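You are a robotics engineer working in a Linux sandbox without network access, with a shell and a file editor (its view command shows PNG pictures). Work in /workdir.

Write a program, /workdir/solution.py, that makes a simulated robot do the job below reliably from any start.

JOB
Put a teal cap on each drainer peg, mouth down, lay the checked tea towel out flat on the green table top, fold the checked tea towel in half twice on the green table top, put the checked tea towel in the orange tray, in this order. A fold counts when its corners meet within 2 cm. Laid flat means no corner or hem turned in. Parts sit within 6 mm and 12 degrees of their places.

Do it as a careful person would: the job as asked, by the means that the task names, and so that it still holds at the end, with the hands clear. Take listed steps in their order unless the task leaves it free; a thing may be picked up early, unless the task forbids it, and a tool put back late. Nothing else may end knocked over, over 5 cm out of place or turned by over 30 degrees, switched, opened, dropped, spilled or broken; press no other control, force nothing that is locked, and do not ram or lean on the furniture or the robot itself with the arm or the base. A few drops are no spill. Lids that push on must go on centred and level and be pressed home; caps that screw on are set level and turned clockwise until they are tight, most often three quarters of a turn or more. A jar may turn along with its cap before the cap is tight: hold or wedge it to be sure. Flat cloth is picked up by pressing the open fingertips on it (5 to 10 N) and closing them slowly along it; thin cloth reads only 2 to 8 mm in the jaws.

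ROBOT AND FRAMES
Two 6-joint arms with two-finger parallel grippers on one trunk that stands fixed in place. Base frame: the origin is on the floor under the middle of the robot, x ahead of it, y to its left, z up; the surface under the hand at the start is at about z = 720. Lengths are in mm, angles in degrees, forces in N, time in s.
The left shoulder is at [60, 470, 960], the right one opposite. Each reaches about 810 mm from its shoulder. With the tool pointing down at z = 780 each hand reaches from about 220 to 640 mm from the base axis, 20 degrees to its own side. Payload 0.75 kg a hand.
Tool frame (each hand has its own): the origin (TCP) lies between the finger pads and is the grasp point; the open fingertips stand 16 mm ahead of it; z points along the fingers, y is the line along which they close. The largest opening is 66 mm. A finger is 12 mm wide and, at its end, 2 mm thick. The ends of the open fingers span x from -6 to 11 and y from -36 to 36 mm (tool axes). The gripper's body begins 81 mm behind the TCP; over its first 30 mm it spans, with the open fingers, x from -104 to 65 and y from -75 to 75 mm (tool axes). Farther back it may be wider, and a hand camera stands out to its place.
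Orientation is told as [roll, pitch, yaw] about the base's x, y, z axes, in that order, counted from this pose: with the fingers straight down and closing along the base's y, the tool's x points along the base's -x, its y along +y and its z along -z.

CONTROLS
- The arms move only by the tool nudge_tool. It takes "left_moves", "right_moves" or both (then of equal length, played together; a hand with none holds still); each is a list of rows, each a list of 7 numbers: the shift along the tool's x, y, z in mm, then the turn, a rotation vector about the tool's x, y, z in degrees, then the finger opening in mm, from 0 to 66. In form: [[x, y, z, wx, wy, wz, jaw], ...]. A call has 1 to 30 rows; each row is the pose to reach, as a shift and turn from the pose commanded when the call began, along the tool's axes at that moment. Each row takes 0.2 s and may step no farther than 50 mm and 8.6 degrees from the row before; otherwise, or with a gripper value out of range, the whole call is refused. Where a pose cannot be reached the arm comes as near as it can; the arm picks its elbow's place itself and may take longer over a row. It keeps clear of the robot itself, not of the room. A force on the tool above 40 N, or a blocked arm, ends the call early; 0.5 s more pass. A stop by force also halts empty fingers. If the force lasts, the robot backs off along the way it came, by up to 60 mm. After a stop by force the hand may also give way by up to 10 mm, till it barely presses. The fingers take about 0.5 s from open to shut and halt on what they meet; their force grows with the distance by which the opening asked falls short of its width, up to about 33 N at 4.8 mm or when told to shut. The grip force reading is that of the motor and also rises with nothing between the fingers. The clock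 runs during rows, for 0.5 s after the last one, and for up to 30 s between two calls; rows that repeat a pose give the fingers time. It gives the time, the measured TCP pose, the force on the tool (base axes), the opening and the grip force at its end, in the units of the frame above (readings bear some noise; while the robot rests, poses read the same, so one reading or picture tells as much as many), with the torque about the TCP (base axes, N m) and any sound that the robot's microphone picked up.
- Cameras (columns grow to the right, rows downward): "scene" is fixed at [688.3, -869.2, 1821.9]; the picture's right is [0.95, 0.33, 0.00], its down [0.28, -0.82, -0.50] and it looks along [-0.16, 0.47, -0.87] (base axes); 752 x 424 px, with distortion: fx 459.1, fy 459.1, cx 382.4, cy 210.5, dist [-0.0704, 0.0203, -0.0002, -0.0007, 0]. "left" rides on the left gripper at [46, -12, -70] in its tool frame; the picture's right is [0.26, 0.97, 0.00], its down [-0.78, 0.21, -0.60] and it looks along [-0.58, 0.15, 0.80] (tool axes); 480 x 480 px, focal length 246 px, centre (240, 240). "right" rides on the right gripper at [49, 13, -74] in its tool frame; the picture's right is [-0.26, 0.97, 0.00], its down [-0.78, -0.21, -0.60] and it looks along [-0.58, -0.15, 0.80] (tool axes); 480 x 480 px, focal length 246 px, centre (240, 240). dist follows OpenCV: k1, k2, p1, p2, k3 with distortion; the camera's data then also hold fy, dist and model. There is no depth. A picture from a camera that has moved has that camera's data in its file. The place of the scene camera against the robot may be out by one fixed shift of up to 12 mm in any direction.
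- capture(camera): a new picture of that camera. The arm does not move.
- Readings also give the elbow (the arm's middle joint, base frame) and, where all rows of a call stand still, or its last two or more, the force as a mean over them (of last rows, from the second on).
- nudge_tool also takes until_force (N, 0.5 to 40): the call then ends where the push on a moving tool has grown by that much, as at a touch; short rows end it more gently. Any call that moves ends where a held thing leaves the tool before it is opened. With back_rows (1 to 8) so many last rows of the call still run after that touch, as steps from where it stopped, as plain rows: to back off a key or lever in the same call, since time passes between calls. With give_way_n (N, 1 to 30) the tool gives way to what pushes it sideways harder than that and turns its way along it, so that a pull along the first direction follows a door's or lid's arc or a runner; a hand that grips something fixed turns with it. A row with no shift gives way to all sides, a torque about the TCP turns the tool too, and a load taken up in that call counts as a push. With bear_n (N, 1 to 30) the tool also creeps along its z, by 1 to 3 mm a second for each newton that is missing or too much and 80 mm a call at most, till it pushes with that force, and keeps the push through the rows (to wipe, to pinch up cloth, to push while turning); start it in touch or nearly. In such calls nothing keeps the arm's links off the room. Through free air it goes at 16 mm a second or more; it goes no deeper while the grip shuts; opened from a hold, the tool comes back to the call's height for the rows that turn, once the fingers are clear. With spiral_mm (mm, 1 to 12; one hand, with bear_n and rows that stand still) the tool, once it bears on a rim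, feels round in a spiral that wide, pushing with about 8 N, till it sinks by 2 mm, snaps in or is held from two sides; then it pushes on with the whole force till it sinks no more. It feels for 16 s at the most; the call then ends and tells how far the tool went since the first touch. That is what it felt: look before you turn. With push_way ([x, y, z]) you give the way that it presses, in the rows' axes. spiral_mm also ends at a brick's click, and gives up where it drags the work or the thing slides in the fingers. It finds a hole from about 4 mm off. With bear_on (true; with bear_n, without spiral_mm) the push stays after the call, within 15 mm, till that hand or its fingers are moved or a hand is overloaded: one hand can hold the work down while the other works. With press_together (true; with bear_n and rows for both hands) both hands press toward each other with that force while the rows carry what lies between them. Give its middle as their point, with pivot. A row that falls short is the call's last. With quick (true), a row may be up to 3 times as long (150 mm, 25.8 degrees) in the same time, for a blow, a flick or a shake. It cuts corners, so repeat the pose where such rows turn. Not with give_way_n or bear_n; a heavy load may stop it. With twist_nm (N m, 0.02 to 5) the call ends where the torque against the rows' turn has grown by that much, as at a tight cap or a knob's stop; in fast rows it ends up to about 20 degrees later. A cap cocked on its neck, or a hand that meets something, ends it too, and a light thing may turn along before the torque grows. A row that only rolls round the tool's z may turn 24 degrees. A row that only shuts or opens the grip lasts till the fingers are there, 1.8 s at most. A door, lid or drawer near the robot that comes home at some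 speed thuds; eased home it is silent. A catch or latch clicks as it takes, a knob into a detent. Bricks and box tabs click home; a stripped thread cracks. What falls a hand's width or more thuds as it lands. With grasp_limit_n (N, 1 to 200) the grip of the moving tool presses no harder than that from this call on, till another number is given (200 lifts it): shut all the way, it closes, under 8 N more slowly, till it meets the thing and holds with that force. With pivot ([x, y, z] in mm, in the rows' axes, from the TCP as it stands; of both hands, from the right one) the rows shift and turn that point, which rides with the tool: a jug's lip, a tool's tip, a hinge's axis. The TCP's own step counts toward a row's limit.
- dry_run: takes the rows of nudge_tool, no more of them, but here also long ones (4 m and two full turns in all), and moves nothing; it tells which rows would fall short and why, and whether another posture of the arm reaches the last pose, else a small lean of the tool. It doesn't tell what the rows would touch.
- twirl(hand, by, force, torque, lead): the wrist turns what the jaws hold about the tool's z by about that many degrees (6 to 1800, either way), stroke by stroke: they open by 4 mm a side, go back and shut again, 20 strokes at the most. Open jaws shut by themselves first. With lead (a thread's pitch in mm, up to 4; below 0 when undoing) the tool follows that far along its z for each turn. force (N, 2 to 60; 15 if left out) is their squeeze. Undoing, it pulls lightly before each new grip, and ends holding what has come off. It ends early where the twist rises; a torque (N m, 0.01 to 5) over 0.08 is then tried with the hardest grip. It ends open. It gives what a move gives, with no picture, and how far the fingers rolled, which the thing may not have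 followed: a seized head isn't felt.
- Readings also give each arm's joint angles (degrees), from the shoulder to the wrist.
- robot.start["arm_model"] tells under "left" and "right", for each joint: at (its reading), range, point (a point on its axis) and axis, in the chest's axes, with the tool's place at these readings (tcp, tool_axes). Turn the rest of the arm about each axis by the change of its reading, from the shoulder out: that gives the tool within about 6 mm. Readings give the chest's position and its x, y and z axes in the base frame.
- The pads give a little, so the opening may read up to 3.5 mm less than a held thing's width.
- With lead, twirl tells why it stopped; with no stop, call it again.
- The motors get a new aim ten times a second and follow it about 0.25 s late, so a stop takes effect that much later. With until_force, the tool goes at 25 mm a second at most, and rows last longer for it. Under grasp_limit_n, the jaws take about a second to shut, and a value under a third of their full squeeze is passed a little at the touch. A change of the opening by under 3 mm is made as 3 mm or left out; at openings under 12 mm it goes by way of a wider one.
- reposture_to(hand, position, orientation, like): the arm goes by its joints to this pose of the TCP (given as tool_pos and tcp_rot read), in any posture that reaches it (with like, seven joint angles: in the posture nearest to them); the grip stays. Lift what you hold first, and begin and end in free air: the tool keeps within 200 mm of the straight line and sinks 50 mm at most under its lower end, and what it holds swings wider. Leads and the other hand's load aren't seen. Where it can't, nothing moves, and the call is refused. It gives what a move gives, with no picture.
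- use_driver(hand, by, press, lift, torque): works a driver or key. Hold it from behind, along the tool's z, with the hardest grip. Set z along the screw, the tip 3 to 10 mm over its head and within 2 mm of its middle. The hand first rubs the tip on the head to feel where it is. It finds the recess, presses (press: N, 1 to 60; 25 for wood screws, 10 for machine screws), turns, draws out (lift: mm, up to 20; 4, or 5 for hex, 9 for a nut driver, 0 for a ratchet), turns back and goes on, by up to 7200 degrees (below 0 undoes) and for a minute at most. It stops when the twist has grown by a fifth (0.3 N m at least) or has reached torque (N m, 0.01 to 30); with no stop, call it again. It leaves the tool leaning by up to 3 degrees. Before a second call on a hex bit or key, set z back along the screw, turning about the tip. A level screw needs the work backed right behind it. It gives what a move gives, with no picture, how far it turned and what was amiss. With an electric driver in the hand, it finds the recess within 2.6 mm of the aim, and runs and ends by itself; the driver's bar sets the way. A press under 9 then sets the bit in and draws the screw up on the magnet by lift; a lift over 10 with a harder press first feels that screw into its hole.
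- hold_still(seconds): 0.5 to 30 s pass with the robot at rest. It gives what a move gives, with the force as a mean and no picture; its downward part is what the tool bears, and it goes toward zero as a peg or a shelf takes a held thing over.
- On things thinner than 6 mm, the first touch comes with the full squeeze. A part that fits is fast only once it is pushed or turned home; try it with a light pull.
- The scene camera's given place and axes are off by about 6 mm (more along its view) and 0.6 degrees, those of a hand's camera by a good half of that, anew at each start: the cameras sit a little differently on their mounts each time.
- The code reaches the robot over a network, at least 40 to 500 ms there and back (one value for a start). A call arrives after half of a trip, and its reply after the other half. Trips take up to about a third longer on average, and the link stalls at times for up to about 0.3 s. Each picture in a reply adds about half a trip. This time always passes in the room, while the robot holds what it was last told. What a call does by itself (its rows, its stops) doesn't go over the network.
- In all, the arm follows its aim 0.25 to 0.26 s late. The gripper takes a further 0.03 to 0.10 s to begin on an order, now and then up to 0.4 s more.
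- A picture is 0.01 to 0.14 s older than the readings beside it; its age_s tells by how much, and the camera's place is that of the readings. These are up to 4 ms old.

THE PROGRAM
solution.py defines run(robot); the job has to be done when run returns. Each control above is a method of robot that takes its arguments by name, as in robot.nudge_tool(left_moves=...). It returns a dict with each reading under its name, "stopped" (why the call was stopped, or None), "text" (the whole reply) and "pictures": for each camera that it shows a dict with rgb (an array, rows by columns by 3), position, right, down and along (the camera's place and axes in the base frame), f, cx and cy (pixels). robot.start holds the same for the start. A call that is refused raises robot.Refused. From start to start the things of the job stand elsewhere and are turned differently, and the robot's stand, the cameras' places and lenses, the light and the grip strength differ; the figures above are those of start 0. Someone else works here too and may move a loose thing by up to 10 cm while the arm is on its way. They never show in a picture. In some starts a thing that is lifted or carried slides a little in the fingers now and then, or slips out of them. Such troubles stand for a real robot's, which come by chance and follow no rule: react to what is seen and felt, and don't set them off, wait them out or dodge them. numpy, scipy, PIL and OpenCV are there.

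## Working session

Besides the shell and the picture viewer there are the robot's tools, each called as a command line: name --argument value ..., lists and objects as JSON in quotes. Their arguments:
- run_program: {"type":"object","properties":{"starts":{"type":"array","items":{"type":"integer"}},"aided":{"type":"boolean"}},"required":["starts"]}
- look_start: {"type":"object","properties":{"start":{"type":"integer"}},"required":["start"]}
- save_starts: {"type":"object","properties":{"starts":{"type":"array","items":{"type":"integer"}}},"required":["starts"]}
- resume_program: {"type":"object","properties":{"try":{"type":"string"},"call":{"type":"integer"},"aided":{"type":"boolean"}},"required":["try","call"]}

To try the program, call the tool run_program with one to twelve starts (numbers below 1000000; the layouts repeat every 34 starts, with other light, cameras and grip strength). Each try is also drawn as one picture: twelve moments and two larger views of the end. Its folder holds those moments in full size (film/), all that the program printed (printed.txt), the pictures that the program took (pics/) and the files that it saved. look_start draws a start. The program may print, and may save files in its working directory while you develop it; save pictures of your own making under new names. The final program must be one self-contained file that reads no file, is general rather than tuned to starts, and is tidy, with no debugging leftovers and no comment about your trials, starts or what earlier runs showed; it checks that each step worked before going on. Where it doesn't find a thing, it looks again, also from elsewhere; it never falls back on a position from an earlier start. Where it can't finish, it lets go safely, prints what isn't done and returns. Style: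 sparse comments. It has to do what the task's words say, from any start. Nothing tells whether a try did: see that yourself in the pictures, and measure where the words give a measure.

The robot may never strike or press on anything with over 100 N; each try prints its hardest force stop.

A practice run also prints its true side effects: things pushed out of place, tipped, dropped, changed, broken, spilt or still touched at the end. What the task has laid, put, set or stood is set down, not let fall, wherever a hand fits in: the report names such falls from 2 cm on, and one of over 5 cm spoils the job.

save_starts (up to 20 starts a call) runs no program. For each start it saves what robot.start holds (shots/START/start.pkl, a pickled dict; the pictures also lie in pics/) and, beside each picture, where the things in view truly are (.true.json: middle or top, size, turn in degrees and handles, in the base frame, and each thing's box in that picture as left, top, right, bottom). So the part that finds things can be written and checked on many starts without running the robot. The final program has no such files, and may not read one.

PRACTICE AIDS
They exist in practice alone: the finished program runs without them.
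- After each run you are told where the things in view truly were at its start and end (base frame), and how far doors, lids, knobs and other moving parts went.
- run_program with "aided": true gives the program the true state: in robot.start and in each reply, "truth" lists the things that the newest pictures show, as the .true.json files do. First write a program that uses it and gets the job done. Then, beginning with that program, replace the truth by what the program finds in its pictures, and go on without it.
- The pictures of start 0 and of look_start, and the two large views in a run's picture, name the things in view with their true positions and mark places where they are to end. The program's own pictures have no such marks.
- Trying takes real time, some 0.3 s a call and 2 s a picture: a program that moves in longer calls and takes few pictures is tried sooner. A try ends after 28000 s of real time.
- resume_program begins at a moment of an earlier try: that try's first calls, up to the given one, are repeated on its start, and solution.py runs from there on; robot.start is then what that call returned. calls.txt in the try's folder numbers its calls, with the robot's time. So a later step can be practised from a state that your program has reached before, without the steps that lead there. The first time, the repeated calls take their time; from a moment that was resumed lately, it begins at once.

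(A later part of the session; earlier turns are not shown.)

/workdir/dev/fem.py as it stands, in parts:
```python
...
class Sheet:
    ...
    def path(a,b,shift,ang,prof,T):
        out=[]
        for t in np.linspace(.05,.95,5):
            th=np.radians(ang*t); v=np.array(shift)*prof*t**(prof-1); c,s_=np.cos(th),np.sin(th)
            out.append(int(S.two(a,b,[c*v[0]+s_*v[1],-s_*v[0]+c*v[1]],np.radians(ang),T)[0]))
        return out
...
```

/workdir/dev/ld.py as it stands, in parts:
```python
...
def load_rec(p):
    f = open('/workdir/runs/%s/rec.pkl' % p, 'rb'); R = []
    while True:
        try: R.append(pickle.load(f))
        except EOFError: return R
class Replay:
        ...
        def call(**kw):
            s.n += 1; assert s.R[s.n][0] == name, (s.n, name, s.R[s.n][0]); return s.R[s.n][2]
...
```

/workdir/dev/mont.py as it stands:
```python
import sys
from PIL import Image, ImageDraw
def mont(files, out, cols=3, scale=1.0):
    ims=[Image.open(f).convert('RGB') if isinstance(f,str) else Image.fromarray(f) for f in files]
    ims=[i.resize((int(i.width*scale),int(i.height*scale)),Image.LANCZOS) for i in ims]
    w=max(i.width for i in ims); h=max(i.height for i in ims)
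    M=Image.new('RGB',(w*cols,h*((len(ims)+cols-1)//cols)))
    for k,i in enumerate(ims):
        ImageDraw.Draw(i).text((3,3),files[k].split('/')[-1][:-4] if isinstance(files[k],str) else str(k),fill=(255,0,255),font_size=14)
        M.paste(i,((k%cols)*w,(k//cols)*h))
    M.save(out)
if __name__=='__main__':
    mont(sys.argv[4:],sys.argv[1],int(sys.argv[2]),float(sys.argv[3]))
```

```bash
cd /workdir && cat dev/cloth.py
```

```text
# ---------------------------------------------------------------- towel

TOWEL = np.array([463., 316.])
STRIP = TOWEL * [1, .5]
CLOTH_Z = 722.
NEAREST = 278.


class Cloth:
    """The towel's footprint on the table."""

    def __init__(self, views, rig, z=CLOTH_Z):
        self.plan = plan = Plan(rig.outline(), 10, 1.5)
        verdicts = plan.vote(views, lambda v: np.where(v.pale, 1., -1. * (v.green | v.wood | v.orange)), z)
        checks = plan.vote(views, lambda v: v.blue * 2. - 1, z) > 0
        self.known = (verdicts != 0) & (depth_inside(plan.points, rig.outline()) > 0)
        self.known &= depth_inside(plan.points, rectangle(rig.board, BOARD_SIZE)) < -4
        pale = morph(self.known & (verdicts > 0), cv2.MORPH_OPEN, 1)
        patches = [blob for blob in blobs(pale, 200) if checks[blob].mean() > .03]
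        self.mask = np.zeros_like(pale)
        if patches:
            gaps = distance_transform_edt(~patches[0]) * plan.step
            self.mask = binary_fill_holes(np.any([blob for blob in patches if gaps[blob].min() < 90], 0))
        self.bare = self.known & (verdicts < 0) & ~self.mask
        self.points = plan.points[self.mask]
        self.area = len(self.points) * plan.step ** 2

    def fit(self, size):
        return self.plan.fit(self.mask * 1. - self.bare, size)

    def change(self, earlier):
        lost = self.bare & morph(earlier.mask, cv2.MORPH_ERODE, 5)
        return lost.sum() * self.plan.step ** 2

    def corners(self, angle):
        """The outermost points along the diagonals, in the order of rectangle(); NaN where one is not in plain view."""
        found = []
        for diagonal in rectangle(np.array([0, 0, angle]), (2, 2)):
            reach = self.points @ unit(diagonal)
            corner = self.points[reach > reach.max() - 1.5].mean(0)
            around = norm(self.plan.points - corner) < 9
            found.append(corner if self.known[around].mean() > .85 else [np.nan] * 2)
        return np.array(found)


class Towel:
    def __init__(self, hands, rig):
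        self.hands, self.rig = hands, rig
        self.near = rig.outline()[:, 0].min()
        self.beside = rectangle(rig.board, BOARD_SIZE)[:, 1].max()
        self.middle = None

    def glance(self, z=CLOTH_Z):
        return Cloth([self.rig.look(name) for name in ('scene', *SIDES)], self.rig, z)

    def inspect(self, enough=lambda cloth: True):
        """Looks at the towel with both hands, from more places until the footprint is good enough."""
        views = []
        if self.middle is None:
            cloth = Cloth([self.rig.look('scene')], self.rig)
            self.middle = cloth.points.mean(0) if cloth.area else self.rig.table[:2] + [-100, 350]
        for back, apart, z, yaw in ((60, 140, 900, 0), (0, 210, 930, 40), (110, 170, 1000, -30)):
            x, y = np.clip(self.middle[0] - back, 320, 480), np.clip(self.middle[1], -40, 400)
            spots = {'left': [x, y + apart, z], 'right': [x, min(y - apart, -60), z]}
            self.hands.follow({s: [self.hands[s].eased(pose(spots[s], yaw * k, -10))] for s, k in zip(SIDES, (-1, 1))},
                              40, {s: 66 for s in SIDES})
            views += [self.rig.look(name) for name in ('scene', *SIDES)]
            cloth = Cloth(views, self.rig)
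            if cloth.area > 5000:
                self.middle = cloth.points.mean(0)
                if enough(cloth):
                    return cloth
        if cloth.area < 5000:
            raise Trouble('the towel is not in sight')
        return cloth

    def approach(self, cloth, goals, opening):
        """Brings the hands just over their goals; backs off if the towel no longer lies as it did."""
        self.hands.follow({s: [shifted(T, 80 * UP), shifted(T, 28 * UP)] for s, T in goals.items()},
                          jaws={s: opening for s in goals})
        if self.glance().change(cloth) < 1200:
            self.hands.follow({s: [shifted(T, 10 * UP)] for s, T in goals.items()}, 8, settle=1.5 if opening else 4)
            return True
        self.hands.rise(goals, 70)
        return False

    def glide(self, cloth, paths):
        """Slides the towel under the closed fingertips."""
        starts = {s: path[0] for s, path in paths.items()}
        if self.approach(cloth, starts, 0):
            self.hands.press(starts, 4)
            self.hands.drag(paths, dict.fromkeys(paths, 4))
            self.hands.rise(paths, 70)

    def swivel(self, cloth, place, goal, spot, early=0.):
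        """Turns and shifts the towel to the goal with two fingertips that draw it taut between them."""
        t = np.linspace(0, 1, 30)[:, None]
        angles = place[2] + t[:, 0] * (goal[2] - place[2])
        u, centres = heading(angles).T, place[:2] + t * (1 + early * (1 - t)) * (goal[:2] - place[:2])
        paths = {}
        for side, k in zip(SIDES, (1, -1)):
            spots = itertools.product(np.arange(spot[0], 20, -5), spot[1] * np.array([1, 1.12, 1.25, .8]))
            tracks = [centres + k * (1 + .02 * t) * (a * u + b * across(u))
                      for a, b in sorted(spots, key=lambda other: norm(np.subtract(other, spot)))]
            tracks = [p for p in tracks if p[:, 0].min() > NEAREST and norm(p - self.hands[side].shoulder[:2]).max() < 692]
            if not tracks:
                raise Trouble('the towel is out of reach')
            paths[side] = [self.hands[side].eased(pose(at_height(p, CLOTH_Z), angle - angles.mean()))
                           for p, angle in zip(tracks[0], angles)]
        self.glide(cloth, paths)
        self.middle = goal[:2]

    def smooth(self, cloth, corners, i, slack):
        """Draws the side from corner i to the next one out to its length."""
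        way = unit(corners[(i + 1) % 4] - corners[i])
        ends = [(corners[i], -way), (corners[(i + 1) % 4], way)]
        if i % 2:
            jobs = dict(zip(SIDES, sorted(ends, key=lambda end: -end[0][1])))
        else:
            jobs = {'left' if i else 'right': max(ends, key=lambda end: end[0][0])}
        paths = {}
        for side, (corner, outward) in jobs.items():
            spots = corner + 25 * across(way) + np.linspace(-30, slack / len(jobs) - 24, 8)[:, None] * outward
            paths[side] = [self.hands[side].eased(pose(at_height(p, CLOTH_Z))) for p in spots]
        self.glide(cloth, paths)

    def lay_flat(self):
        goal = np.array([self.near + 200, self.beside + 325, 90])
        for _ in range(8):
            cloth = self.inspect()
            place = cloth.fit(TOWEL)
            place[2] = wrap(place[2] - 50, 180) + 50
            if place[2] < 15 and (place[:2] - 135 * heading(place[2]) - 100 * heading(place[2] + 90))[0] < NEAREST:
                self.swivel(cloth, place, goal + [15, 25, place[2] - 50], (170, 115), .5)
                continue
            if abs(place[2] - 90) > 15 or norm(place[:2] - goal[:2]) > 40:
                self.swivel(cloth, place, goal, (170, 100 if place[2] < 90 else -100), .8)
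                continue
            cloth, corners = self.outline(TOWEL, cloth)
            slack = np.tile(TOWEL[::-1], 2) - norm(np.roll(corners, -1, 0) - corners)
            if slack.max() < 20:
                return
            self.smooth(cloth, corners, slack.argmax(), slack.max())
        raise Trouble('the towel does not come to lie flat')

    def grip(self, side, spot, yaw, lean=0., z=CLOTH_Z):
        T = pose(at_height(spot, z), yaw, lean)
        return self.hands[side].eased(T, T[:3, 1])

    def pinch(self, grips, force):
        for _ in range(3):
            self.hands.press(grips, force)
            rows = int(max(self.hands[s].width for s in grips) / 5) + 1
            if not self.hands.set_jaws({s: 0 for s in grips}, rows, free=False, grasp_limit_n=200)['stopped']:
                break
            for side in grips:
                self.hands[side].jaw = min(self.hands[side].width, 66)
        for side in grips:
            self.hands[side].jaw = 0
        return self.holding(grips)

    def holding(self, sides):
        return all(self.hands[s].width > 1 for s in sides)

    def unpinch(self, grips, opening):
        """Spreads the gathered cloth again and lifts the hands off it."""
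        self.hands.press(grips, 4)
        self.hands.set_jaws({s: opening for s in grips}, 8, free=False)
        self.hands.rise(grips, 70)

    def lift(self, grips, height):
        self.hands.follow({s: [self.hands[s].eased(shifted(T, h * UP)) for h in np.linspace(40, height, 4)]
                           for s, T in grips.items()}, 15)

    def drape(self, holds, end, way, slope, opening, floor=TABLE_Z):
        """Lowers the hanging cloth while moving along the way, so that it trails and lies down with its fold at the end."""
        def at(side, back, height, tilt):
            offset, yaw, lean = holds[side]
            R = turn(at_height(across(way), 0) * tilt) @ pose([0, 0, 0], yaw, lean)[:3, :3]
            return self.hands[side].eased(frame(at_height(end + offset - back * way, floor + height), R))

        tilt = slope[-1][2]
        self.hands.follow({s: [at(s, *slope[0])] for s in holds}, 20)
        self.hands.follow({s: [at(s, *spot) for spot in slope[1:]] for s in holds}, 15)
        jaws = [*np.linspace(0, opening, 9)[1:], opening]
        paths = {s: [at(s, -w / 2, 14 + w / 2 * np.sin(np.radians(tilt)), tilt) for w in jaws] for s in holds}
        self.hands.send({s: self.hands[s].aims(self.hands[s].joint_path(p)) for s, p in paths.items()},
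                        {s: jaws for s in holds})
        self.hands.follow({s: [at(s, -opening / 2 - 10, 80, tilt / 2)] for s in holds}, 15)
        self.middle = end - way * slope[0][0] * .4

    def outline(self, size, cloth=None):
        """The footprint and its corners: near right, far right, far left, near left."""
        def plain(cloth):
            return np.isfinite(cloth.corners(wrap(cloth.fit(size)[2], 90))).all()

        if cloth is None or not plain(cloth):
            cloth = self.inspect(plain)
        place = cloth.fit(size)
        angle = wrap(place[2], 90)
        fitted = rectangle([*place[:2], angle], size if abs(place[2]) < 45 else size[::-1])
        corners = cloth.corners(angle)
        return cloth, np.where(np.isfinite(corners), corners, fitted)

    def fold_lengthwise(self):
        """Pinches both ends of the long middle line, lifts, and lays the two hanging halves down together."""
        for _ in range(4):
            cloth, corners = self.outline(TOWEL)
            v = unit((corners[2:] - corners[:2]).mean(0))
            centre = corners.mean(0)
            half = (corners[2:] - corners[:2]).mean(0) @ v / 2 - 22
            grips = {s: self.grip(s, centre + k * half * v, bearing(v) - 90 - 90 * k) for s, k in zip(SIDES, (1, -1))}
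            if not self.approach(cloth, grips, 44):
                continue
            if not self.pinch(grips, 7):
                self.unpinch(grips, 44)
                continue
            self.lift(grips, 190)
            holds = {s: (np.array([0, k * (half + V['stretch'])]), -90 * k, 0) for s, k in zip(SIDES, (1, -1))}
            self.drape(holds, np.array([328., self.beside + 325]), heading(180),
                       [(275, 185, 0), (260, 162, 0), (150, 115, 5), (85, 80, 15), (20, 35, 25), (0, 14, 25)], 44)
            return
        raise Trouble('the towel cannot be pinched')
```

```bash
cd /workdir && cat dev/x5.py dev/main.py dev/variants.txt dev/traces.py b.sh build.sh show.sh
```

```text
VARIANTS = eval(open('/workdir/dev/variants.txt').read())
V = dict(g=46, span=60, gather=32, ins=18, scoop=12, slope=40, w=34, wl=44, top=250, b=32, lean=40, force=9, stretch=3, rim=110, flip=178); V.update(VARIANTS.get(START, {}))
SHOTS = []
def shot(rig, cam, at=None, r=80, say=None):
    v = rig.look(cam); im = v.rgb
    if at is not None:
        u, w = np.clip(v.project(np.array(at, float)).astype(int), 0, im.shape[1::-1]); im = cv2.copyMakeBorder(im, 200, 200, 200, 200, 0)[w + 200 - r:w + 200 + r, u + 200 - r:u + 200 + r]
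    SHOTS.append(cv2.resize(np.clip(im * (85 / v.felt_bright), 0, 255).astype(np.uint8), (240, 240), interpolation=cv2.INTER_CUBIC if at is not None else cv2.INTER_AREA))
    save('strip', np.hstack(SHOTS))
    if say: log('   ', say, truth_line('towel'))
    return v
def top_shot(cloth, c):
    SHOTS.append(ortho(cloth.views, c - 160, c + 159.9, 320 / 240)[:240, :240]); save('strip', np.hstack(SHOTS))
def true_corners():
    return np.array(SPY[0].towel()['own_corners'])[:, :2]
def miss(H, *sides):
    return [ri(H[s].tip()[:3, 3] - H[s].goal[:3, 3]) + [round(H[s].force[2]), H[s].width] for s in sides]
def aslant(self, p, inward, slope, flip=0.):
    """Fingers one above the other, pointing inward and down; flip rolls the camera over the top from the near side."""
    k = np.sign(inward[1])
    for slope in np.arange(slope, 90):
        T = pose(p, bearing(inward) - k * 90, 0, k * (90 - slope)) @ nudged([0, 0, 0, 0, 0, k * flip])
        if apply(T, BODY - TIP)[:, 2].min() > TABLE_Z + 12:
            return self.hands['right' if k > 0 else 'left'].eased(T, UP)
BODY = np.array(list(itertools.product((-104, 65), (-75, 75), (-81, -111))))
def slide_under(self, side, hem, inward, depth, opening, slope, clear=1.):
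    H = self.hands; arm = H[side]
    normal = at_height(inward * np.sin(np.radians(slope)), np.cos(np.radians(slope)))
    def at(d, h=0.):
        return self.aslant(at_height(hem + d * inward, TABLE_Z + h) + (opening / 2 + 2.5) * normal, inward, slope)
    H.follow({side: [at(-50, 60), at(-30, 9)]}, jaws={side: opening}, settle=2)
    H.press({side: at(-28)}, 2)
    b = miss(H, side); floor = arm.tip()[2, 3] - arm.goal[2, 3]
    H.move(side, at(-28, floor + 9), 4)
    off = np.zeros(3); L = []; last = (-28, 9)
    for stop in ((-14, 4), (-4, clear + 1), (depth / 2, clear), (depth, clear)):
        goal = at(stop[0], floor + stop[1])
        H.drag({side: [shifted(at(d, floor + h), -off) for d, h in np.linspace(last, stop, 4)[1:]]}, {side: 0})
        arm.goal, last = goal, stop
        e = arm.tip()[:3, 3] - goal[:3, 3]; L += miss(H, side)
        off += .7 * (e - (e[:2] @ inward) * at_height(inward, 0))
    shot(self.rig, side)
    log('    under', side, b, [l[:4] for l in L])
    return arm.tip()
def clamp(self, side):
    H = self.hands
    H.set_jaws({side: 0}, 6, free=False, grasp_limit_n=200); H[side].jaw = 0
    log('    clamp', side, miss(H, side))
def edge(self, cloth, start, way):
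    line = start + np.arange(0, 80, .5)[:, None] * way
    return line[np.argmax(cloth.plan.at(cloth.mask * 1., line) < .5)]
def far_end(self, views, angle):
    return [Cloth([v], self.rig, z).corners(angle)[i] for v, z, i in zip(views, (728, 723), (2, 1))]
def fold_across(self):
    H = self.hands; log('VARIANT', VARIANTS.get(START)); g = V['g']; aslant = self.aslant
    goal = np.array([490, self.beside + 262, -2])
    for _ in range(4):
        cloth = self.inspect(); place = cloth.fit(STRIP); place[2] = wrap(place[2] - 45, 180) + 45
        if abs(place[2] - goal[2]) < 15 and norm(place[:2] - goal[:2]) < 35: break
        self.swivel(cloth, place, goal, (130, 40))
    cloth, corners = self.outline(STRIP, cloth); C0 = true_corners()
    u = unit(corners[1] - corners[0] + corners[2] - corners[3]); v = across(u)
    i = np.argsort(C0 @ u); off = self.rig.board[:2] - SPY[0].board
    H.follow({s: [aslant(at_height(p + 55 * u + k * 55 * v, 850), -k * v, 60)] for s, k, p in zip(SIDES, (1, -1), corners[[3, 0]])}, jaws={'left': 66, 'right': 66})
    views = [self.rig.look(s) for s in SIDES]
    cloth = Cloth(views, self.rig); near = cloth.corners(bearing(u))[[0, 3]]
    hem = self.edge(cloth, near[0] + (g + 6) * u + 40 * v, -v)
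    tube = Cloth(views[:1], self.rig, 727); crease = self.edge(tube, near[1] + g * u - 40 * v, v)
    log('    near', ri(near - C0[i[0]] - off), 'hem', ri(hem - near[0]), 'crease', ri(crease - near[1]))
    shift = at_height(V['gather'] / 2 * u, 0)
    hump = pose(at_height(hem + V['b'] * v, CLOTH_Z + 1), bearing(-v), V['lean'])
    H.follow({'left': [blend(H['left'].tip(), shifted(hump, 110 * UP), .5)], 'right': [aslant(at_height(hem - 70 * v, 830), v, 50)]})
    H.follow({'left': [shifted(hump, 80 * UP), shifted(hump, 10 * UP)]}, jaws={'left': V['span']}, settle=2)
    H.press({'left': hump}, V['force'])
    t = np.linspace(0, 1, 9)[1:]
    H.drag({'left': [shifted(hump, s * shift) for s in t]}, {'left': V['force']}, {'left': list(V['span'] - t * V['gather'])})
    under = self.slide_under('right', hem + shift[:2], v, V['ins'], V['w'], 42)
    H.drag({'left': [shifted(hump, (1 - s) * shift) for s in t], 'right': [shifted(under, -s * shift) for s in t]}, {'left': V['force'], 'right': 0}, {'left': list(V['span'] - (1 - t) * V['gather'])})
    H['right'].goal = shifted(under, -shift)
    shot(self.rig, 'right')
    self.clamp('right')
    H.rise(['left'], 60)
    H.move('left', aslant(at_height(crease + 50 * v, 850), -v, 60), 20, V['wl'])
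    shot(self.rig, 'left', say='one')
    self.slide_under('left', crease, -v, V['scoop'], V['wl'], V['slope'])
    self.clamp('left')
    shot(self.rig, 'left')
    bites = {'left': -10, 'right': 22}
    def both(ends, way):
        return {s: [aslant(at_height(ends[s] + bites[s] * v + a * u, TABLE_Z + h + 3 * k), -k * v, slope, flip) for a, h, flip, slope in way]
                for s, k in zip(SIDES, (1, -1))}
    ends = {'left': crease, 'right': hem}
    pull = min(285 - hem[0], 0)
    H.follow(both(ends, [(0, 60, 15, 35), (pull / 2, 130, 50, 20), (pull, V['top'], 85, 15)]), 20)
    shot(self.rig, 'scene', [*hem + [60, 70], 830], say='top'); [self.rig.look(k) for k in SIDES]
    s = pull + 463 - g - V['top'] + 45; c = s - 231; r = 231 - g - 7
    H.follow(both(ends, [(c + 10, r + 6, 100, 15), (c + r * .5, r * .87, 115, 25)]), 20)
    far = self.far_end([shot(self.rig, k) for k in SIDES], bearing(u))
    C = true_corners(); true = [corners[2] + (C - C0)[i[2:]].mean(0), C[i[3]] + off]
    log('    far', ri(far), 'true', ri(true), 'guess', ri(hem + s * u))
    far = true
    ends = {'left': far[0] - g * u, 'right': far[1] - (g + 6) * u + (hem - near[0]) @ v * v}
    H.follow(both(ends, [(-40, r * .6, 150, 30)]), 20)
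    [self.rig.look(k) for k in SIDES]
    H.follow(both(ends, [(-15, 70, V['flip'], 35), (0, 45, V['flip'], 42), (0, 24, V['flip'], 45)]), 12, settle=1.5)
    shot(self.rig, 'right', say='down'); self.rig.look('left')
    log('    miss', miss(H, *SIDES))
    H.set_jaws({s: 14 for s in SIDES}, 2)
    H.follow({s: [shifted(H[s].goal, at_height(k * 35 * v, 0)), shifted(H[s].goal, at_height(k * 60 * v, 70))] for s, k in zip(SIDES, (1, -1))}, 15)
    centre = (ends['left'] + ends['right']) / 2
    H.follow({s: [aslant(at_height(centre + k * 150 * v, 900), -k * v, slope, f) for f, slope in ((150, 45), (100, 65), (50, 70), (0, 70))] for s, k in zip(SIDES, (1, -1))})
    self.middle = centre - 60 * u
def put_in_tray(self):
    H = self.hands; tray = self.rig.tray; aslant = self.aslant
    cloth = self.inspect(); top_shot(cloth, cloth.points.mean(0))
    goal = np.array([tray[0] - 45, tray[1] + 150 + 265, 85])
    for _ in range(3):
        place = cloth.fit(TOWEL / 2); place[2] = wrap(place[2] - 45, 180) + 45
        if abs(place[2] - goal[2]) < 15 and norm(place[:2] - goal[:2]) < 35: break
        self.swivel(cloth, place, goal, (75, 40))
        cloth = self.inspect()
    cloth, corners = self.outline(TOWEL / 2, cloth)
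    v = unit(corners[3] - corners[0] + corners[2] - corners[1]); spot = corners[:2].mean(0)
    H.park('left')
    H.move('right', aslant(at_height(spot - 60 * v, 860), v, 60), jaw=50)
    tip = self.slide_under('right', spot, v, 16, 50, 42)[:3, 3]
    self.clamp('right')
    y = heading(90); o = tray[:2]; h = TABLE_Z + V['rim']
    H.follow({'right': [aslant(at_height(tip[:2] - 10 * v, 765), v, 45), aslant(at_height(o + 170 * y, h), y, 50), aslant(at_height(o + 60 * y, h), y, 52)]}, 15)
    shot(self.rig, 'scene', [*o + [0, 120], 750], say='over')
    H.follow({'right': [aslant(at_height(o - 30 * y, min(h, 800)), y, 52), aslant(at_height(o - 80 * y, 760), y, 55), aslant(at_height(o - 112 * y, 746), y, 58)]}, 12)
    H.set_jaws({'right': 14}, 2)
    H.follow({'right': [aslant(at_height(o - 135 * y, 775), y, 58), aslant(at_height(o - 150 * y, 850), y, 70)]}, 12)
    H.move('right', pose([*o - [120, 0], 930], 0, -5), 40, 66)
    shot(self.rig, 'right')
for f in (edge, aslant, slide_under, clamp, far_end, fold_across, put_in_tray): setattr(Towel, f.__name__, f)


# ---------------------------------------------------------------- the job

def steps(hands, rig):
    towel = Towel(hands, rig)
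    return [('put the caps on the pegs', Caps(hands, rig).run),
            ('lay the towel flat', towel.lay_flat),
            ('fold the towel once', towel.fold_lengthwise),
            ('fold the towel again', towel.fold_across),
            ('put the towel in the tray', towel.put_in_tray)]


def run(robot):
    hands = Hands(robot)
    rig = Rig(robot, hands)
    rig.survey()
    for name, step in steps(hands, rig):
        step()
    hands.park(*SIDES)
{1:dict(), 2:dict(b=25,ins=14,rim=58), 3:dict(force=14,rim=170), 6:dict(b=40,lean=30,w=40), 8:dict(g=40,span=50,gather=26,rim=58),
 10:dict(gather=40,w=40), 11:dict(g=40,span=50,gather=26,force=14,b=25,ins=14,rim=170), 15:dict(g=52,span=66,gather=36,ins=22)}
trace(Rig, 'locate_tray', lambda s, a, r: fmt(s.tray - s.table))
trace(Caps, 'take_stock', lambda s, a, r: (r[0], len(r[1]), truth_line('caps')) if len(r[0]) in (0, ) or len(r[0]) != len(r[1]) else None)
trace(Caps, 'pick', lambda s, a, r: None if r else (r, s.arm.width, truth_line('caps')))
def show_held(s, a, r):
    c = min((t for t in SPY[0].truth or [] if 'bottle' in t['name']), key=lambda t: norm(t['centre'] - s.arm.tip()[:3, 3]), default=None)
    s.heldlog = getattr(s, 'heldlog', []) + [(round(r[0, 3], 1), c and c['tilt'])]
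    return None
trace(Caps, 'held', show_held)
def show_put(s, a, r):
    h, s.heldlog = getattr(s, 'heldlog', []), []
    return None if len(h) == 1 and abs(h[0][0]) < 3 and (h[0][1] or 0) < 3 and s.arm.width > 40 else str(h).replace('np.float64', '')
trace(Caps, 'put', show_put)
trace(Towel, 'inspect', snap_cloth)
trace(Cloth, 'change', lambda s, a, r: r if r > 100 else None)
trace(Towel, 'pinch', lambda s, a, r: [(s.hands[k].width, s.hands.pressed[k]) for k, T in a[0].items()])
old_follow = Hands.follow
def new_follow(self, paths, step=30., jaws=None, settle=0.):
    n0 = SPY[0].n; old_follow(self, paths, step, jaws, settle)
    if step <= 8 and list(paths) == ['right'] and norm(self['right'].tip()[:2, 3] - self['right'].goal[:2, 3]) > 3:
        a = self['right']; log('      f', SPY[0].n, 'calls', SPY[0].n - n0, 'z', ri(a.goal[2, 3]), 'miss', fmt(a.tip()[:3, 3] - a.goal[:3, 3]), 'Fz', a.force[2])
Hands.follow = new_follow

FIRST = 1
trace(Towel, 'smooth', lambda s, a, r: (int(a[2]), ri(a[3])))
old_press = Hands.press
def new_press(self, goals, force):
    r = old_press(self, goals, force); self.pressed = {s: ri(self[s].tip()[:3, 3] - T[:3, 3]) + [round(self[s].force[2])] for s, T in goals.items()}; return r
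Hands.press = new_press
#!/bin/bash
cd /workdir; ./build.sh core.py caps.py cloth.py main.py dbg.py dbg2.py "$@" && python3 -c "
import ast;ast.parse(open('/workdir/solution.py').read())" && python3 -m pyflakes solution.py 2>/dev/null | grep -v "redefinition\|imported but" | head
#!/bin/bash
cd /workdir/dev; cat "$@" > ../solution.py; python3 -m py_compile ../solution.py; date
#!/bin/bash
# show.sh RUN [grep -v pattern] : logs
cd /workdir; date; for d in runs/$1_start*; do echo == $d; sed 's/\.0\b//g; s/, /,/g; s/File "solution.py",//g; s/ the commanded pose.*//; s/the readings are from.*//' $d/log.txt | grep -v "locate_tray\|take_stock (\[\],0" | grep -v "${2:-zzzz}" | awk '!(/inspect/ && prev==$0) {print} {prev=$0}' | sed 's/.*Trouble: /TROUBLE /; s/nudge_tool ..stopped in //' | awk '{k=$0; sub(/^[0-9]+ /,"",k)} k!=p {print} {p=k}' | cut -c1-200; done
```

```bash
cd /workdir && sed -n 362,430p dev/core.py; cat dev/dbg.py dev/dbg2.py dev/ld.py dev/tr.py
```

```text
    edges = [([8.3, 3, 16], [17.1, 19, -25], np.linspace(.08, .6, 12)),
             ([-1, 0, 16], [8.3, 0, 16], np.linspace(.2, .8, 6)),
             ([-20.5, 5, -40], [-1, 0, 16], np.linspace(.1, .95, 16))]
    points, ways = [], []
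    for sign, (a, b, shares) in itertools.product((-1, 1), edges):
        a, b = finger_points([a, b], sign, width)
        points += [a + t * (b - a) for t in shares]
        ways += [-sign * unit(b - a)] * len(shares)
    return np.array(points), np.array(ways)


FINGER_HULL = [[-2, -1, 17], [9.3, -1, 17], [9.3, 4, 17], [19, 20, -25], [24, 32, -48], [22, 45, -52],
               [-29, 5, -60], [-29, 50, -60], [-25, 0, -75]]


class View:
    """One picture, with its camera's pose and its colours sorted."""

    def __init__(self, name, picture, arm=None):
        self.name, self.arm = name, arm
        self.rgb = picture['rgb']
        axes = np.c_[picture['right'], picture['down'], picture['along']]
        self.given = frame(picture['position'], Rotation.from_matrix(axes).as_matrix())
        self.T = self.given
        self.given_f = self.f = np.array([picture['f'], picture.get('fy', picture['f'])], float)
        self.centre = np.array([picture['cx'], picture['cy']]) - .5
        self.dist = np.array(picture.get('dist', np.zeros(5)), float)
        self.hidden = np.zeros(self.rgb.shape[:2], bool)
        if arm:
            self.q, self.width = arm.q.copy(), arm.width
        self.smooth = cv2.GaussianBlur(self.rgb.astype(np.float32), (0, 0), 1.)
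        self.sort_colours()

    def sort_colours(self):
        r, g, b = np.moveaxis(np.log(self.smooth + 4), -1, 0)
        self.verdant, self.cool = 2 * g - r - b, b - r
        self.bright = self.smooth.max(2)
        felt = (self.verdant > .5) & (np.abs(self.cool - .15) < .4) & (self.bright > 30)
        self.felt_bright = 80.
        if felt.sum() > 4000:
            self.cool = self.cool - np.median(self.cool[felt]) + .17
            self.felt_bright = np.median(self.bright[felt])
        self.green = (self.verdant > .4) & (np.abs(self.cool - .13) < .33) & (self.bright > 15)
        self.teal = (self.verdant > .55) & (self.cool > .5) & (self.bright > 25)
        self.orange = (self.cool < -1.) & (self.verdant < .5) & (self.bright > 40)
        self.wood = (self.cool < -.3) & (self.cool > -1.05) & (np.abs(self.verdant - .2) < .25) & (self.bright > 40)
        self.pale = (self.cool > -.45) & (np.abs(self.verdant) < .27) & (self.bright > .5 * self.felt_bright)
        self.blue = (self.cool > .22) & (self.verdant < .25) & (self.bright > .6 * self.felt_bright)

    def project(self, points, T=None, f=None):
        T = self.T if T is None else T
        local = (np.asarray(points, float) - T[:3, 3]) @ T[:3, :3]
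        flat = local[..., :2] / np.maximum(local[..., 2:], 1.)
        if self.dist.any():
            k1, k2, p1, p2, k3 = self.dist
            x, y = flat[..., 0], flat[..., 1]
            r2 = np.minimum(x * x + y * y, 2.)
            tangential = np.stack([2 * p1 * x * y + p2 * (r2 + 2 * x * x), p1 * (r2 + 2 * y * y) + 2 * p2 * x * y], -1)
            flat = flat * (1 + r2 * (k1 + r2 * (k2 + r2 * k3)))[..., None] + tangential
        return flat * (self.f if f is None else f) + self.centre

    def rays(self, uv):
        flat = (np.asarray(uv, float) - self.centre) / self.f
        if self.dist.any():
            flat = cv2.undistortPoints(flat.reshape(-1, 1, 2), np.eye(3), self.dist).reshape(flat.shape)
        return at_height(flat, 1.) @ self.T[:3, :3].T

    def ground(self, uv, z=TABLE_Z):
        rays = self.rays(uv)


# ---- development only
import os, pickle, time, sys, traceback
np.set_printoptions(precision=1, suppress=True, linewidth=200)
import re
START = int(re.search(r'start(\d+)', os.getcwd()).group(1)) if 'start' in os.getcwd() else -1
FIRST = 0
def log(*a):
    with open('log.txt', 'a') as f: print(*a, file=f)
def load_rec(p):
    f = open(p, 'rb'); R = []
    while True:
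        try: R.append(pickle.load(f))
        except EOFError: return R
class Spy:
    def __init__(s, robot):
        s.r = robot; s.start = robot.start; s.Refused = robot.Refused; s.n = 0; s.t = 0; s.old = []; s.jump = None; s.stage = FIRST
        if type(robot).__name__ == 'Fake':
            s.old = robot.old; s.start = s.old[0][2]
        elif 'arm_model' not in robot.start or robot.start.get('time_s', 0) > 0:
            base, s.stage = [l.split() for l in open('/workdir/dev/resume.txt') if l.split()[0].endswith('start%d' % START)][-1]
            s.old = load_rec('/workdir/runs/%s/rec.pkl' % base)[:20]; s.start = s.old[0][2]; s.jump = robot.start
        s.truth = s.start.get('truth')
        s.board = next((np.array(t['centre'][:2]) for t in s.truth or [] if t['name'] == 'draining board'), None)
        s.rec = open('rec.pkl', 'wb'); pickle.dump(('start', {}, s.start), s.rec)
    def __getattr__(s, name):
        def call(**kw):
            s.n += 1
            if s.n < len(s.old):
                assert s.old[s.n][0] == name and s.old[s.n][1].get('camera') == kw.get('camera'), ('replay differs', s.n, name, s.old[s.n][0])
                q = s.old[s.n][2]
                if s.n == len(s.old) - 1: log('---- live from call', s.n + 1)
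            else:
                q = getattr(s.r, name)(**kw)
            if name == 'capture' and q.get('truth'): s.truth = q['truth']
            s.t = q.get('time_s', s.t)
            if q.get('stopped') or 'short' in q['text'] or 'sound' in q['text']:
                log('   !!', s.n, name, [l[:150] for l in q['text'].split('\n') if not l.startswith(('left_', 'right_', 'chest', 'time_s')) and 'joints allow' not in l])
            pickle.dump((name, kw, q), s.rec); s.rec.flush()
            return q
        return call
    def towel(s):
        return next((t for t in s.truth or [] if 'towel' in t['name']), None)
def save(name, im):
    cv2.imwrite(name + '.jpg', np.ascontiguousarray(im[..., ::-1]), [cv2.IMWRITE_JPEG_QUALITY, 92])
def fmt(a): return np.round(np.array(a, float), 1).tolist()
class Lab:
    def __init__(s, robot):
        s.robot = Spy(robot); s.hands = Hands(s.robot); s.rig = Rig(s.robot, s.hands)
        T = {t['name']: t for t in s.robot.truth}
        s.rig.survey()
        s.off = np.r_[s.rig.board[:2] - T['draining board']['centre'][:2], 0] + [1, 0, 0]
        s.k = 0
    def corners(s):
        return np.array(s.robot.towel()['own_corners']) + s.off
    def snap(s, cam, tag=''):
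        v = s.rig.look(cam); s.k += 1
        im = np.clip(v.rgb * (100 / v.felt_bright), 0, 255).astype(np.uint8)
        save('p%02d_%s' % (s.k, tag), im); return v
    def state(s, side, tag=''):
        a = s.hands[side]; log('   ', tag, side, 'tip', fmt(a.tip()[:3, 3]), 'miss', fmt(a.tip()[:3, 3] - a.goal[:3, 3]), 'F', fmt(a.force), 'w', a.width)
def ortho(views, lo, hi, res=1., z=722.):
    xs, ys = np.arange(hi[0], lo[0], -res), np.arange(hi[1], lo[1], -res)
    P = at_height(np.stack(np.meshgrid(xs, ys, indexing='ij'), -1), z)
    out = np.zeros(P.shape, np.float32); best = np.zeros(P.shape[:2])
    for v in views:
        uv = v.project(P).astype(np.float32)
        d = P - v.T[:3, 3]
        q = v.sees(P) * v.f[0] / norm(d) * np.abs(unit(d)[..., 2]) ** 2
        im = cv2.remap(v.rgb, uv[..., 0], uv[..., 1], cv2.INTER_LINEAR) * (90 / v.felt_bright)
        out[q > best] = im[q > best]; best = np.maximum(q, best)
    return np.clip(out, 0, 255).astype(np.uint8)
def mark(im, lo, hi, res, pts, col=(255, 0, 0)):
    for p in pts:
        cv2.circle(im, (int((hi[1] - p[1]) / res), int((hi[0] - p[0]) / res)), 3, col, 1)
    return im
def guarded(f):
    def run(robot):
        try: f(robot)
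        except Exception: log(' | '.join(l.strip() for l in traceback.format_exc().split('\n') if l.strip() and '^^' not in l and '~~' not in l)[-330:])
    return run

SPY = []; LAST = 9
def ri(a): return np.round(np.array(a, float)).astype(int).tolist() if np.isfinite(np.array(a, float)).all() else str(np.round(a))
def truth_line(kind):
    s = SPY[0]
    if not s.truth: return ''
    if kind == 'caps':
        return [ri(t['centre']) + ([t['tilt']] if t.get('tilt') else []) for t in s.truth if 'bottle' in t['name']]
    t = s.towel()
    if not t: return 'no towel'
    C = np.array(t['own_corners']); d = lambda a, b: int(round(norm(C[a] - C[b])))
    P = [d(0, 3), d(1, 2), d(0, 1), d(3, 2), d(0, 2), d(1, 3)]
    if t['lies_open'] > .8: return 'flat %s top %d %s' % (ri(C.mean(0)[:2]), t['top_z'] - 720, P)
    if P[2] > 300:
        u = unit(C[1] + C[2] - C[0] - C[3])[:2]; M = np.array([u, across(u)])
        return 'strip %s %d top %d gaps %s %s len %d' % (ri(C.mean(0) - [0, 0, 720]), bearing(u), t['top_z'] - 720, ri(M @ (C[0] - C[3])[:2]), ri(M @ (C[1] - C[2])[:2]), P[2])
    return 'at %s %s open %.2f top %d max %d' % (ri(C.mean(0) - [0, 0, 720]), ri(C - C.mean(0)), t['lies_open'], t['top_z'] - 720, max(P))
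def trace(cls, name, show=lambda s, a, r: ''):
    f = getattr(cls, name)
    def g(self, *a, **k):
        r = f(self, *a, **k)
        msg = show(self, a, r)
        if msg is not None: log(SPY[0].n, name, msg)
        return r
    setattr(cls, name, g)
def show_inspect(s, a, r):
    return truth_line('towel')
old_cloth = Cloth.__init__
def new_cloth(self, views, rig, *a, **k):
    old_cloth(self, views, rig, *a, **k); self.views = views
Cloth.__init__ = new_cloth
def snap_cloth(s, a, r):
    lo, hi = np.array([200., -330]), np.array([740., 480])
    if r.points[:, 1].mean() < -250: lo[1], hi[1] = -700, 110
    save('c%03d' % SPY[0].n, ortho(r.views, lo, hi, 1.4))
    return show_inspect(s, a, r)
exec(open('/workdir/dev/traces.py').read())
real_run = run
@guarded
def run(robot):
    SPY.append(Spy(robot)); real_run(SPY[0]); log('END', SPY[0].t, truth_line('towel'))

old_steps = steps
def steps(hands, rig):
    s = SPY[0]
    if s.jump:
        for a in hands.arms.values():
            a.read(s.jump); a.aim = a.q.copy(); a.jaw = min(a.width, 66); a.goal = a.tip()
    return old_steps(hands, rig)[int(s.stage):LAST]
"""offline: rebuild the rig from a try's record"""
import sys, os, pickle, importlib.util, numpy as np, cv2
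sys.path.insert(0, '/workdir/dev')
from mont import mont
def module(*parts):
    src = ''.join(open('/workdir/dev/' + p).read() for p in parts)
    m = type(sys)('m'); exec(compile(src, 'parts', 'exec'), m.__dict__); return m
def load_rec(p):
    f = open('/workdir/runs/%s/rec.pkl' % p, 'rb'); R = []
    while True:
        try: R.append(pickle.load(f))
        except EOFError: return R
class Replay:
    def __init__(s, R): s.R = R; s.n = 0; s.start = R[0][2]
    def __getattr__(s, name):
        def call(**kw):
            s.n += 1; assert s.R[s.n][0] == name, (s.n, name, s.R[s.n][0]); return s.R[s.n][2]
        return call
def rig_of(m, run):
    r = Replay(load_rec(run)); H = m.Hands(r); rig = m.Rig(r, H); rig.survey(); return r, H, rig
def views_of(m, r, H, rig):
    """all later pictures: (call, view, truth)"""
    out = []
    while r.n + 1 < len(r.R):
        name, kw, q = r.R[r.n + 1]
        if name == 'capture': v = rig.look(kw['camera']); out.append((r.n, v, q.get('truth')))
        else:
            r.n += 1
            if 'left_width' in q:
                for a in H.arms.values(): a.read(q)
    return out
import sys; sys.path.insert(0,'/workdir/dev')
from ld import *
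for spec in sys.argv[1:]:
    run, ab = spec.split(':'); a,b=map(int,ab.split('-')); R=load_rec(run); last=None
    for n in range(a,min(b+1,len(R))):
        name,kw,q=R[n]
        if name=='capture':
            t=next((t for t in q.get('truth') or [] if 'towel' in t['name']),None)
            if t and t['own_corners']!=last: last=t['own_corners']; print(n,'   ',np.round(last).astype(int).tolist(),'top',t['top_z'])
        else:
            print(n,q['time_s'],*[(s[0],len(kw[s+'_moves']),np.round(q[s+'_tool_pos']).astype(int).tolist(),q[s+'_width'],q[s+'_ft_force'][2]) for s in ('left','right') if s+'_moves' in kw])
```

```bash
cd /workdir && ./show.sh 030 "inspect"; python3 dev/mont.py v/m.png 1 0.62 runs/030_start{1,2,3,8,15}/strip.jpg
```

```text
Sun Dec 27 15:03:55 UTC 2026
== runs/030_start1
63 pinch [(4.3,[1,-1,0,9]),(3.7,[1,2,2,12])]
VARIANT {}
    near [[1,3],[18,158]] hem [52,-5] crease [46,-2]
      f 110 calls 1 z 745 miss [-2.5,-3.6,-5.9] Fz -8
    under right [[1,0,2,10,33.5]] [[0,0,3,3],[0,0,1,4],[2,-2,1,6],[1,-1,1,5]]
    clamp right [[-1,-2,-3,-3,1.6]]
    one strip [496,-10,6] 0 top 24 gaps [-6,0] [-14,-2] len 447
    under left [[1,0,0,6,44]] [[2,-1,3,5],[1,-1,1,5],[0,-1,-1,5],[1,0,-1,4]]
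    clamp left [[1,-1,-1,3,2.2]]
    top strip [397,46,106] -15 top 281 gaps [37,-137] [-11,-4] len 383
    far [[nan nan]
 [nan nan]] true [[550,160],[542,7]] guess [497,-20]
TROUBLE the right hand cannot reach [490.  25. 741.]
== runs/030_start10
54 pinch [(5,[2,-2,1,9]),(4.2,[0,1,1,12])]
VARIANT {'gather': 40,'w': 40}
    near [[ nan  nan]
 [ 25. 154.]] hem [nan nan] crease [46,-4]
TROUBLE the right hand cannot reach [ nan  nan 830.]
== runs/030_start11
50 pinch [(4.7,[1,0,1,11]),(4.7,[-1,-1,1,12])]
VARIANT {'g': 40,'span': 50,'gather': 26,'force': 14,'b': 25,'ins': 14,'rim': 170}
    near [[ nan  nan]
 [ 23. 158.]] hem [nan nan] crease [40,-4]
TROUBLE the right hand cannot reach [ nan  nan 830.]
== runs/030_start15
49 pinch [(4.3,[1,0,0,12]),(4.3,[0,-1,1,11])]
VARIANT {'g': 52,'span': 66,'gather': 36,'ins': 22}
    near [[2,1],[27,155]] hem [58,-11] crease [52,-5]
    under right [[3,3,2,4,34]] [[2,3,6,4],[0,3,1,4],[3,2,1,5],[6,-3,1,7]]
    clamp right [[0,-1,-1,-3,2.2]]
    one strip [480,-11,2] -3 top 28 gaps [-13,-3] [-16,-1] len 428
    under left [[1,0,1,11,42.9]] [[1,0,1,5],[0,0,0,4],[0,0,0,5],[1,1,0,4]]
    clamp left [[2,0,0,4,2.2]]
    top strip [368,38,101] -19 top 277 gaps [3,-111] [-12,-2] len 375
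    far [[nan nan]
 [nan nan]] true [[514,154],[502,-5]] guess [491,-7]
    down at [452,29,10] [[40,-33,10],[30,-32,-7],[44,-34,-9],[-114,100,7]] open 0.25 top 58 max 209
    miss [[-2,-4,2,2,2.2],[-1,4,7,2,2.4]]
    under right [[0,1,1,10,49.4]] [[1,3,7,4],[1,2,2,4],[1,1,1,5],[0,2,1,5]]
    clamp right [[1,4,1,3,2.4]]
    over at [597,-132,19] [[42,46,-18],[9,28,-16],[8,41,-18],[-58,-115,51]] open 0.25 top 111 max 202
END 353.1 at [611,-280,6] [[41,45,-2],[9,29,0],[8,45,-2],[-57,-120,2]] open 0.28 top 39 max 192
== runs/030_start2
63 pinch [(2.4,[3,0,1,9]),(3.8,[2,2,4,13])]
VARIANT {'b': 25,'ins': 14,'rim': 58}
    near [[3,2],[19,157]] hem [52,-7] crease [46,-4]
    under right [[1,1,4,13,33.6]] [[2,2,7,3],[5,-1,2,7],[12,-7,3,12],[15,-12,3,15]]
    clamp right [[0,-1,-1,-4,1.2]]
    one strip [492,-8,2] 0 top 22 gaps [-11,-1] [-15,-1] len 436
    under left [[1,1,0,10,42.8]] [[1,0,0,5],[0,1,0,5],[0,2,0,5],[0,1,0,4]]
    clamp left [[1,0,0,4,2]]
    top strip [388,52,98] -19 top 284 gaps [28,-143] [-12,-3] len 375
    far [[nan nan]
 [nan nan]] true [[541,156],[531,2]] guess [497,-12]
    down at [492,52,9] [[38,-47,0],[26,-48,-6],[40,-49,-8],[-104,145,14]] open 0.27 top 54 max 243
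    miss [[0,-1,-1,4,2],[1,1,-1,-1,1.4]]
      f 160 calls 1 z 755 miss [-0.5,-3.3,-8.9] Fz -8.1
    under right [[2,-1,5,12,49.6]] [[3,0,8,4],[3,0,2,4],[0,-1,1,4],[1,-1,1,6]]
    clamp right [[0,1,0,5,2.2]]
    over at [580,-124,14] [[38,50,-8],[46,32,-10],[43,48,-12],[-127,-130,32]] open 0.27 top 72 max 249
END 298.6 at [583,-290,9] [[38,52,0],[47,34,-1],[45,50,-4],[-130,-136,6]] open 0.29 top 36 max 256
== runs/030_start3
69 pinch [(2.2,[1,0,1,15]),(2.6,[1,2,1,10])]
VARIANT {'force': 14,'rim': 170}
    near [[1,2],[26,154]] hem [52,-8] crease [46,-5]
    under right [[2,1,1,7,33.6]] [[2,2,6,5],[1,1,1,4],[11,-5,2,10],[14,-12,2,15]]
    clamp right [[-1,-2,-2,-1,1.9]]
    one strip [493,-6,2] -2 top 21 gaps [-11,-2] [-14,-2] len 438
    under left [[1,0,1,10,43.5]] [[0,0,2,5],[1,-1,0,5],[0,-1,-1,6],[0,-1,0,4]]
    clamp left [[0,0,-1,4,1.9]]
    top strip [397,46,108] -24 top 288 gaps [29,-127] [-10,-5] len 384
    far [[nan nan]
 [nan nan]] true [[545,147],[529,-6]] guess [497,-3]
TROUBLE the right hand cannot reach [477.   7. 741.]
== runs/030_start6
46 smooth (1,29)
62 pinch [(2.7,[1,-1,0,9]),(3.5,[3,2,1,10])]
VARIANT {'b': 40,'lean': 30,'w': 40}
    near [[ nan  nan]
 [ 25. 154.]] hem [nan nan] crease [46,-4]
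TROUBLE the right hand cannot reach [ nan  nan 830.]
== runs/030_start8
51 pinch [(4.1,[3,0,0,10]),(4.1,[2,1,3,12])]
VARIANT {'g': 40,'span': 50,'gather': 26,'rim': 58}
    near [[-3,0],[15,154]] hem [46,-6] crease [40,1]
      f 87 calls 1 z 746 miss [-2.8,-3,-6.3] Fz -7.7
    under right [[2,0,2,14,33.6]] [[1,1,4,6],[2,1,2,5],[8,-5,2,10],[13,-11,1,13]]
    clamp right [[0,-2,-2,-3,2.3]]
    one strip [488,-7,3] -1 top 23 gaps [-18,1] [-15,-1] len 442
    under left [[-1,0,-1,8,43.5]] [[1,-1,3,4],[0,-1,0,4],[-1,-2,0,5],[0,-1,0,5]]
    clamp left [[1,-2,-1,3,1.7]]
    top strip [386,15,132] 1 top 286 gaps [-5,-9] [-12,0] len 379
    far [[nan nan]
 [nan nan]] true [[546,183],[541,24]] guess [503,-7]
TROUBLE the right hand cannot reach [484.  41. 780.]
```

View /workdir/v/m.png

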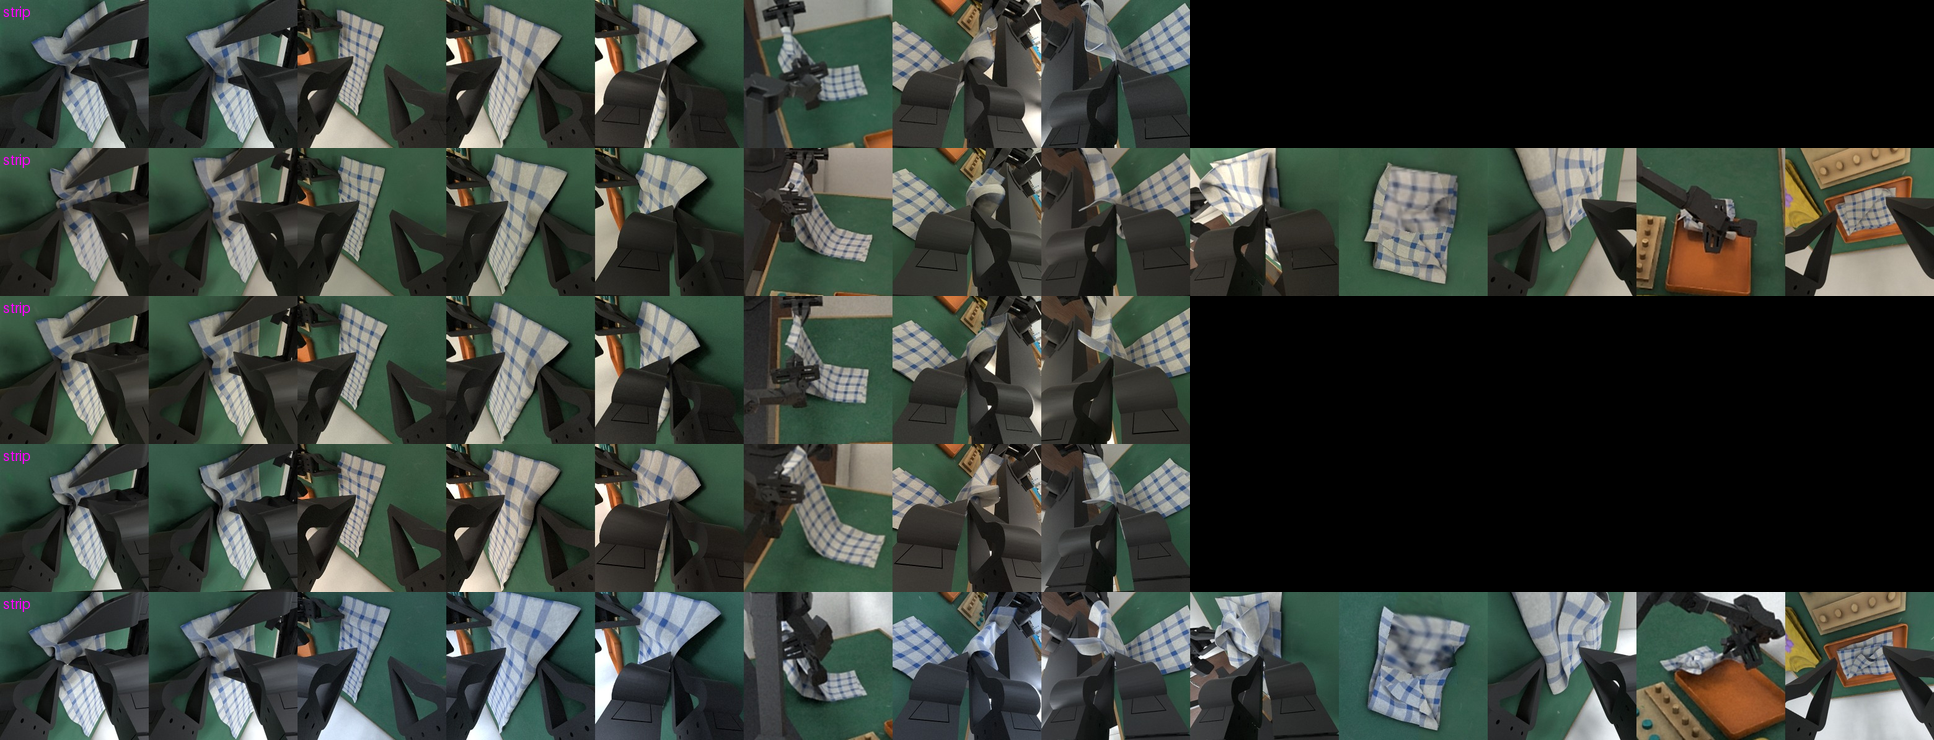

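```bash
cd /workdir && cat > dev/pics.py <<'E'
"""pics.py out cols size x0,y0,x1,y1 run:call[,call] ... : crops of recorded pictures; run: alone lists the captures"""
import sys; sys.path.insert(0,'/workdir/dev')
from ld import *
if sys.argv[1]=='ls':
    for run in sys.argv[2:]:
        print(run, ' '.join('%d%s'%(n,kw['camera'][0]) for n,(name,kw,q) in enumerate(load_rec(run)) if name=='capture' and n>20))
    sys.exit()
out,cols,size=sys.argv[1],int(sys.argv[2]),int(sys.argv[3]); box=list(map(int,sys.argv[4].split(','))); T=[]
for spec in sys.argv[5:]:
    run,calls=spec.split(':'); R=load_rec(run)
    for n in calls.split(','):
        name,kw,q=R[int(n)]; im=q['pictures'][kw['camera']]['rgb'][box[1]:box[3],box[0]:box[2]]
        im=np.clip(im*(215/np.percentile(im,97)),0,255).astype(np.uint8)
        im=cv2.resize(im,(size,size*(box[3]-box[1])//(box[2]-box[0])),interpolation=cv2.INTER_CUBIC)[...,::-1].copy()
        cv2.putText(im,run[9:]+':'+n,(3,14),0,.45,(255,0,255),1); T.append(im)
while len(T)%cols: T.append(T[0]*0)
cv2.imwrite(out,np.vstack([np.hstack(T[i:i+cols]) for i in range(0,len(T),cols)]))
E
python3 dev/pics.py ls 030_start{1,2,3,8,15}
```

```text
030_start1 22s 23l 24r 26s 27l 28r 35s 36l 37r 39s 40l 41r 48s 49l 50r 52s 53l 54r 56s 57l 58r 70s 71l 72r 74s 75l 76r 83s 84l 85r 87s 88l 89r 91s 92l 93r 95s 96l 97r 99l 100r 115r 117r 121l 131l 133l 135s 136l 137r 139l 140r 142l 143r
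030_start2 22s 23l 24r 26s 27l 28r 35s 36l 37r 39s 40l 41r 49s 50l 51r 53s 54l 55r 57s 58l 59r 70s 71l 72r 74s 75l 76r 83s 84l 85r 87l 88r 100r 102r 106l 115l 117l 119s 120l 121r 123l 124r 126l 127r 131r 132l 138s 139l 140r 142s 143l 144r 151s 152l 153r 165r 168s 173r
030_start3 22s 23l 24r 26s 27l 28r 36s 37l 38r 40s 41l 42r 44s 45l 46r 48s 49l 50r 52s 53l 54r 56s 57l 58r 60s 61l 62r 64s 65l 66r 76s 77l 78r 80s 81l 82r 89s 90l 91r 93s 94l 95r 97s 98l 99r 101s 102l 103r 105l 106r 118r 120r 124l 135l 137l 139s 140l 141r 143l 144r 146l 147r
030_start8 22s 23l 24r 26s 27l 28r 35s 36l 37r 39s 40l 41r 43s 44l 45r 58s 59l 60r 62s 63l 64r 71s 72l 73r 75l 76r 92r 94r 98l 108l 110l 112s 113l 114r 116l 117r 119l 120r
030_start15 22s 23l 24r 26s 27l 28r 35s 36l 37r 39s 40l 41r 43s 44l 45r 56s 57l 58r 60s 61l 62r 69s 70l 71r 73s 74l 75r 77s 78l 79r 81s 82l 83r 85l 86r 100r 102r 106l 114l 116l 118s 119l 120r 122l 123r 125l 126r 133r 134l 140s 141l 142r 144s 145l 146r 154s 155l 156r 168r 171s 176r
```

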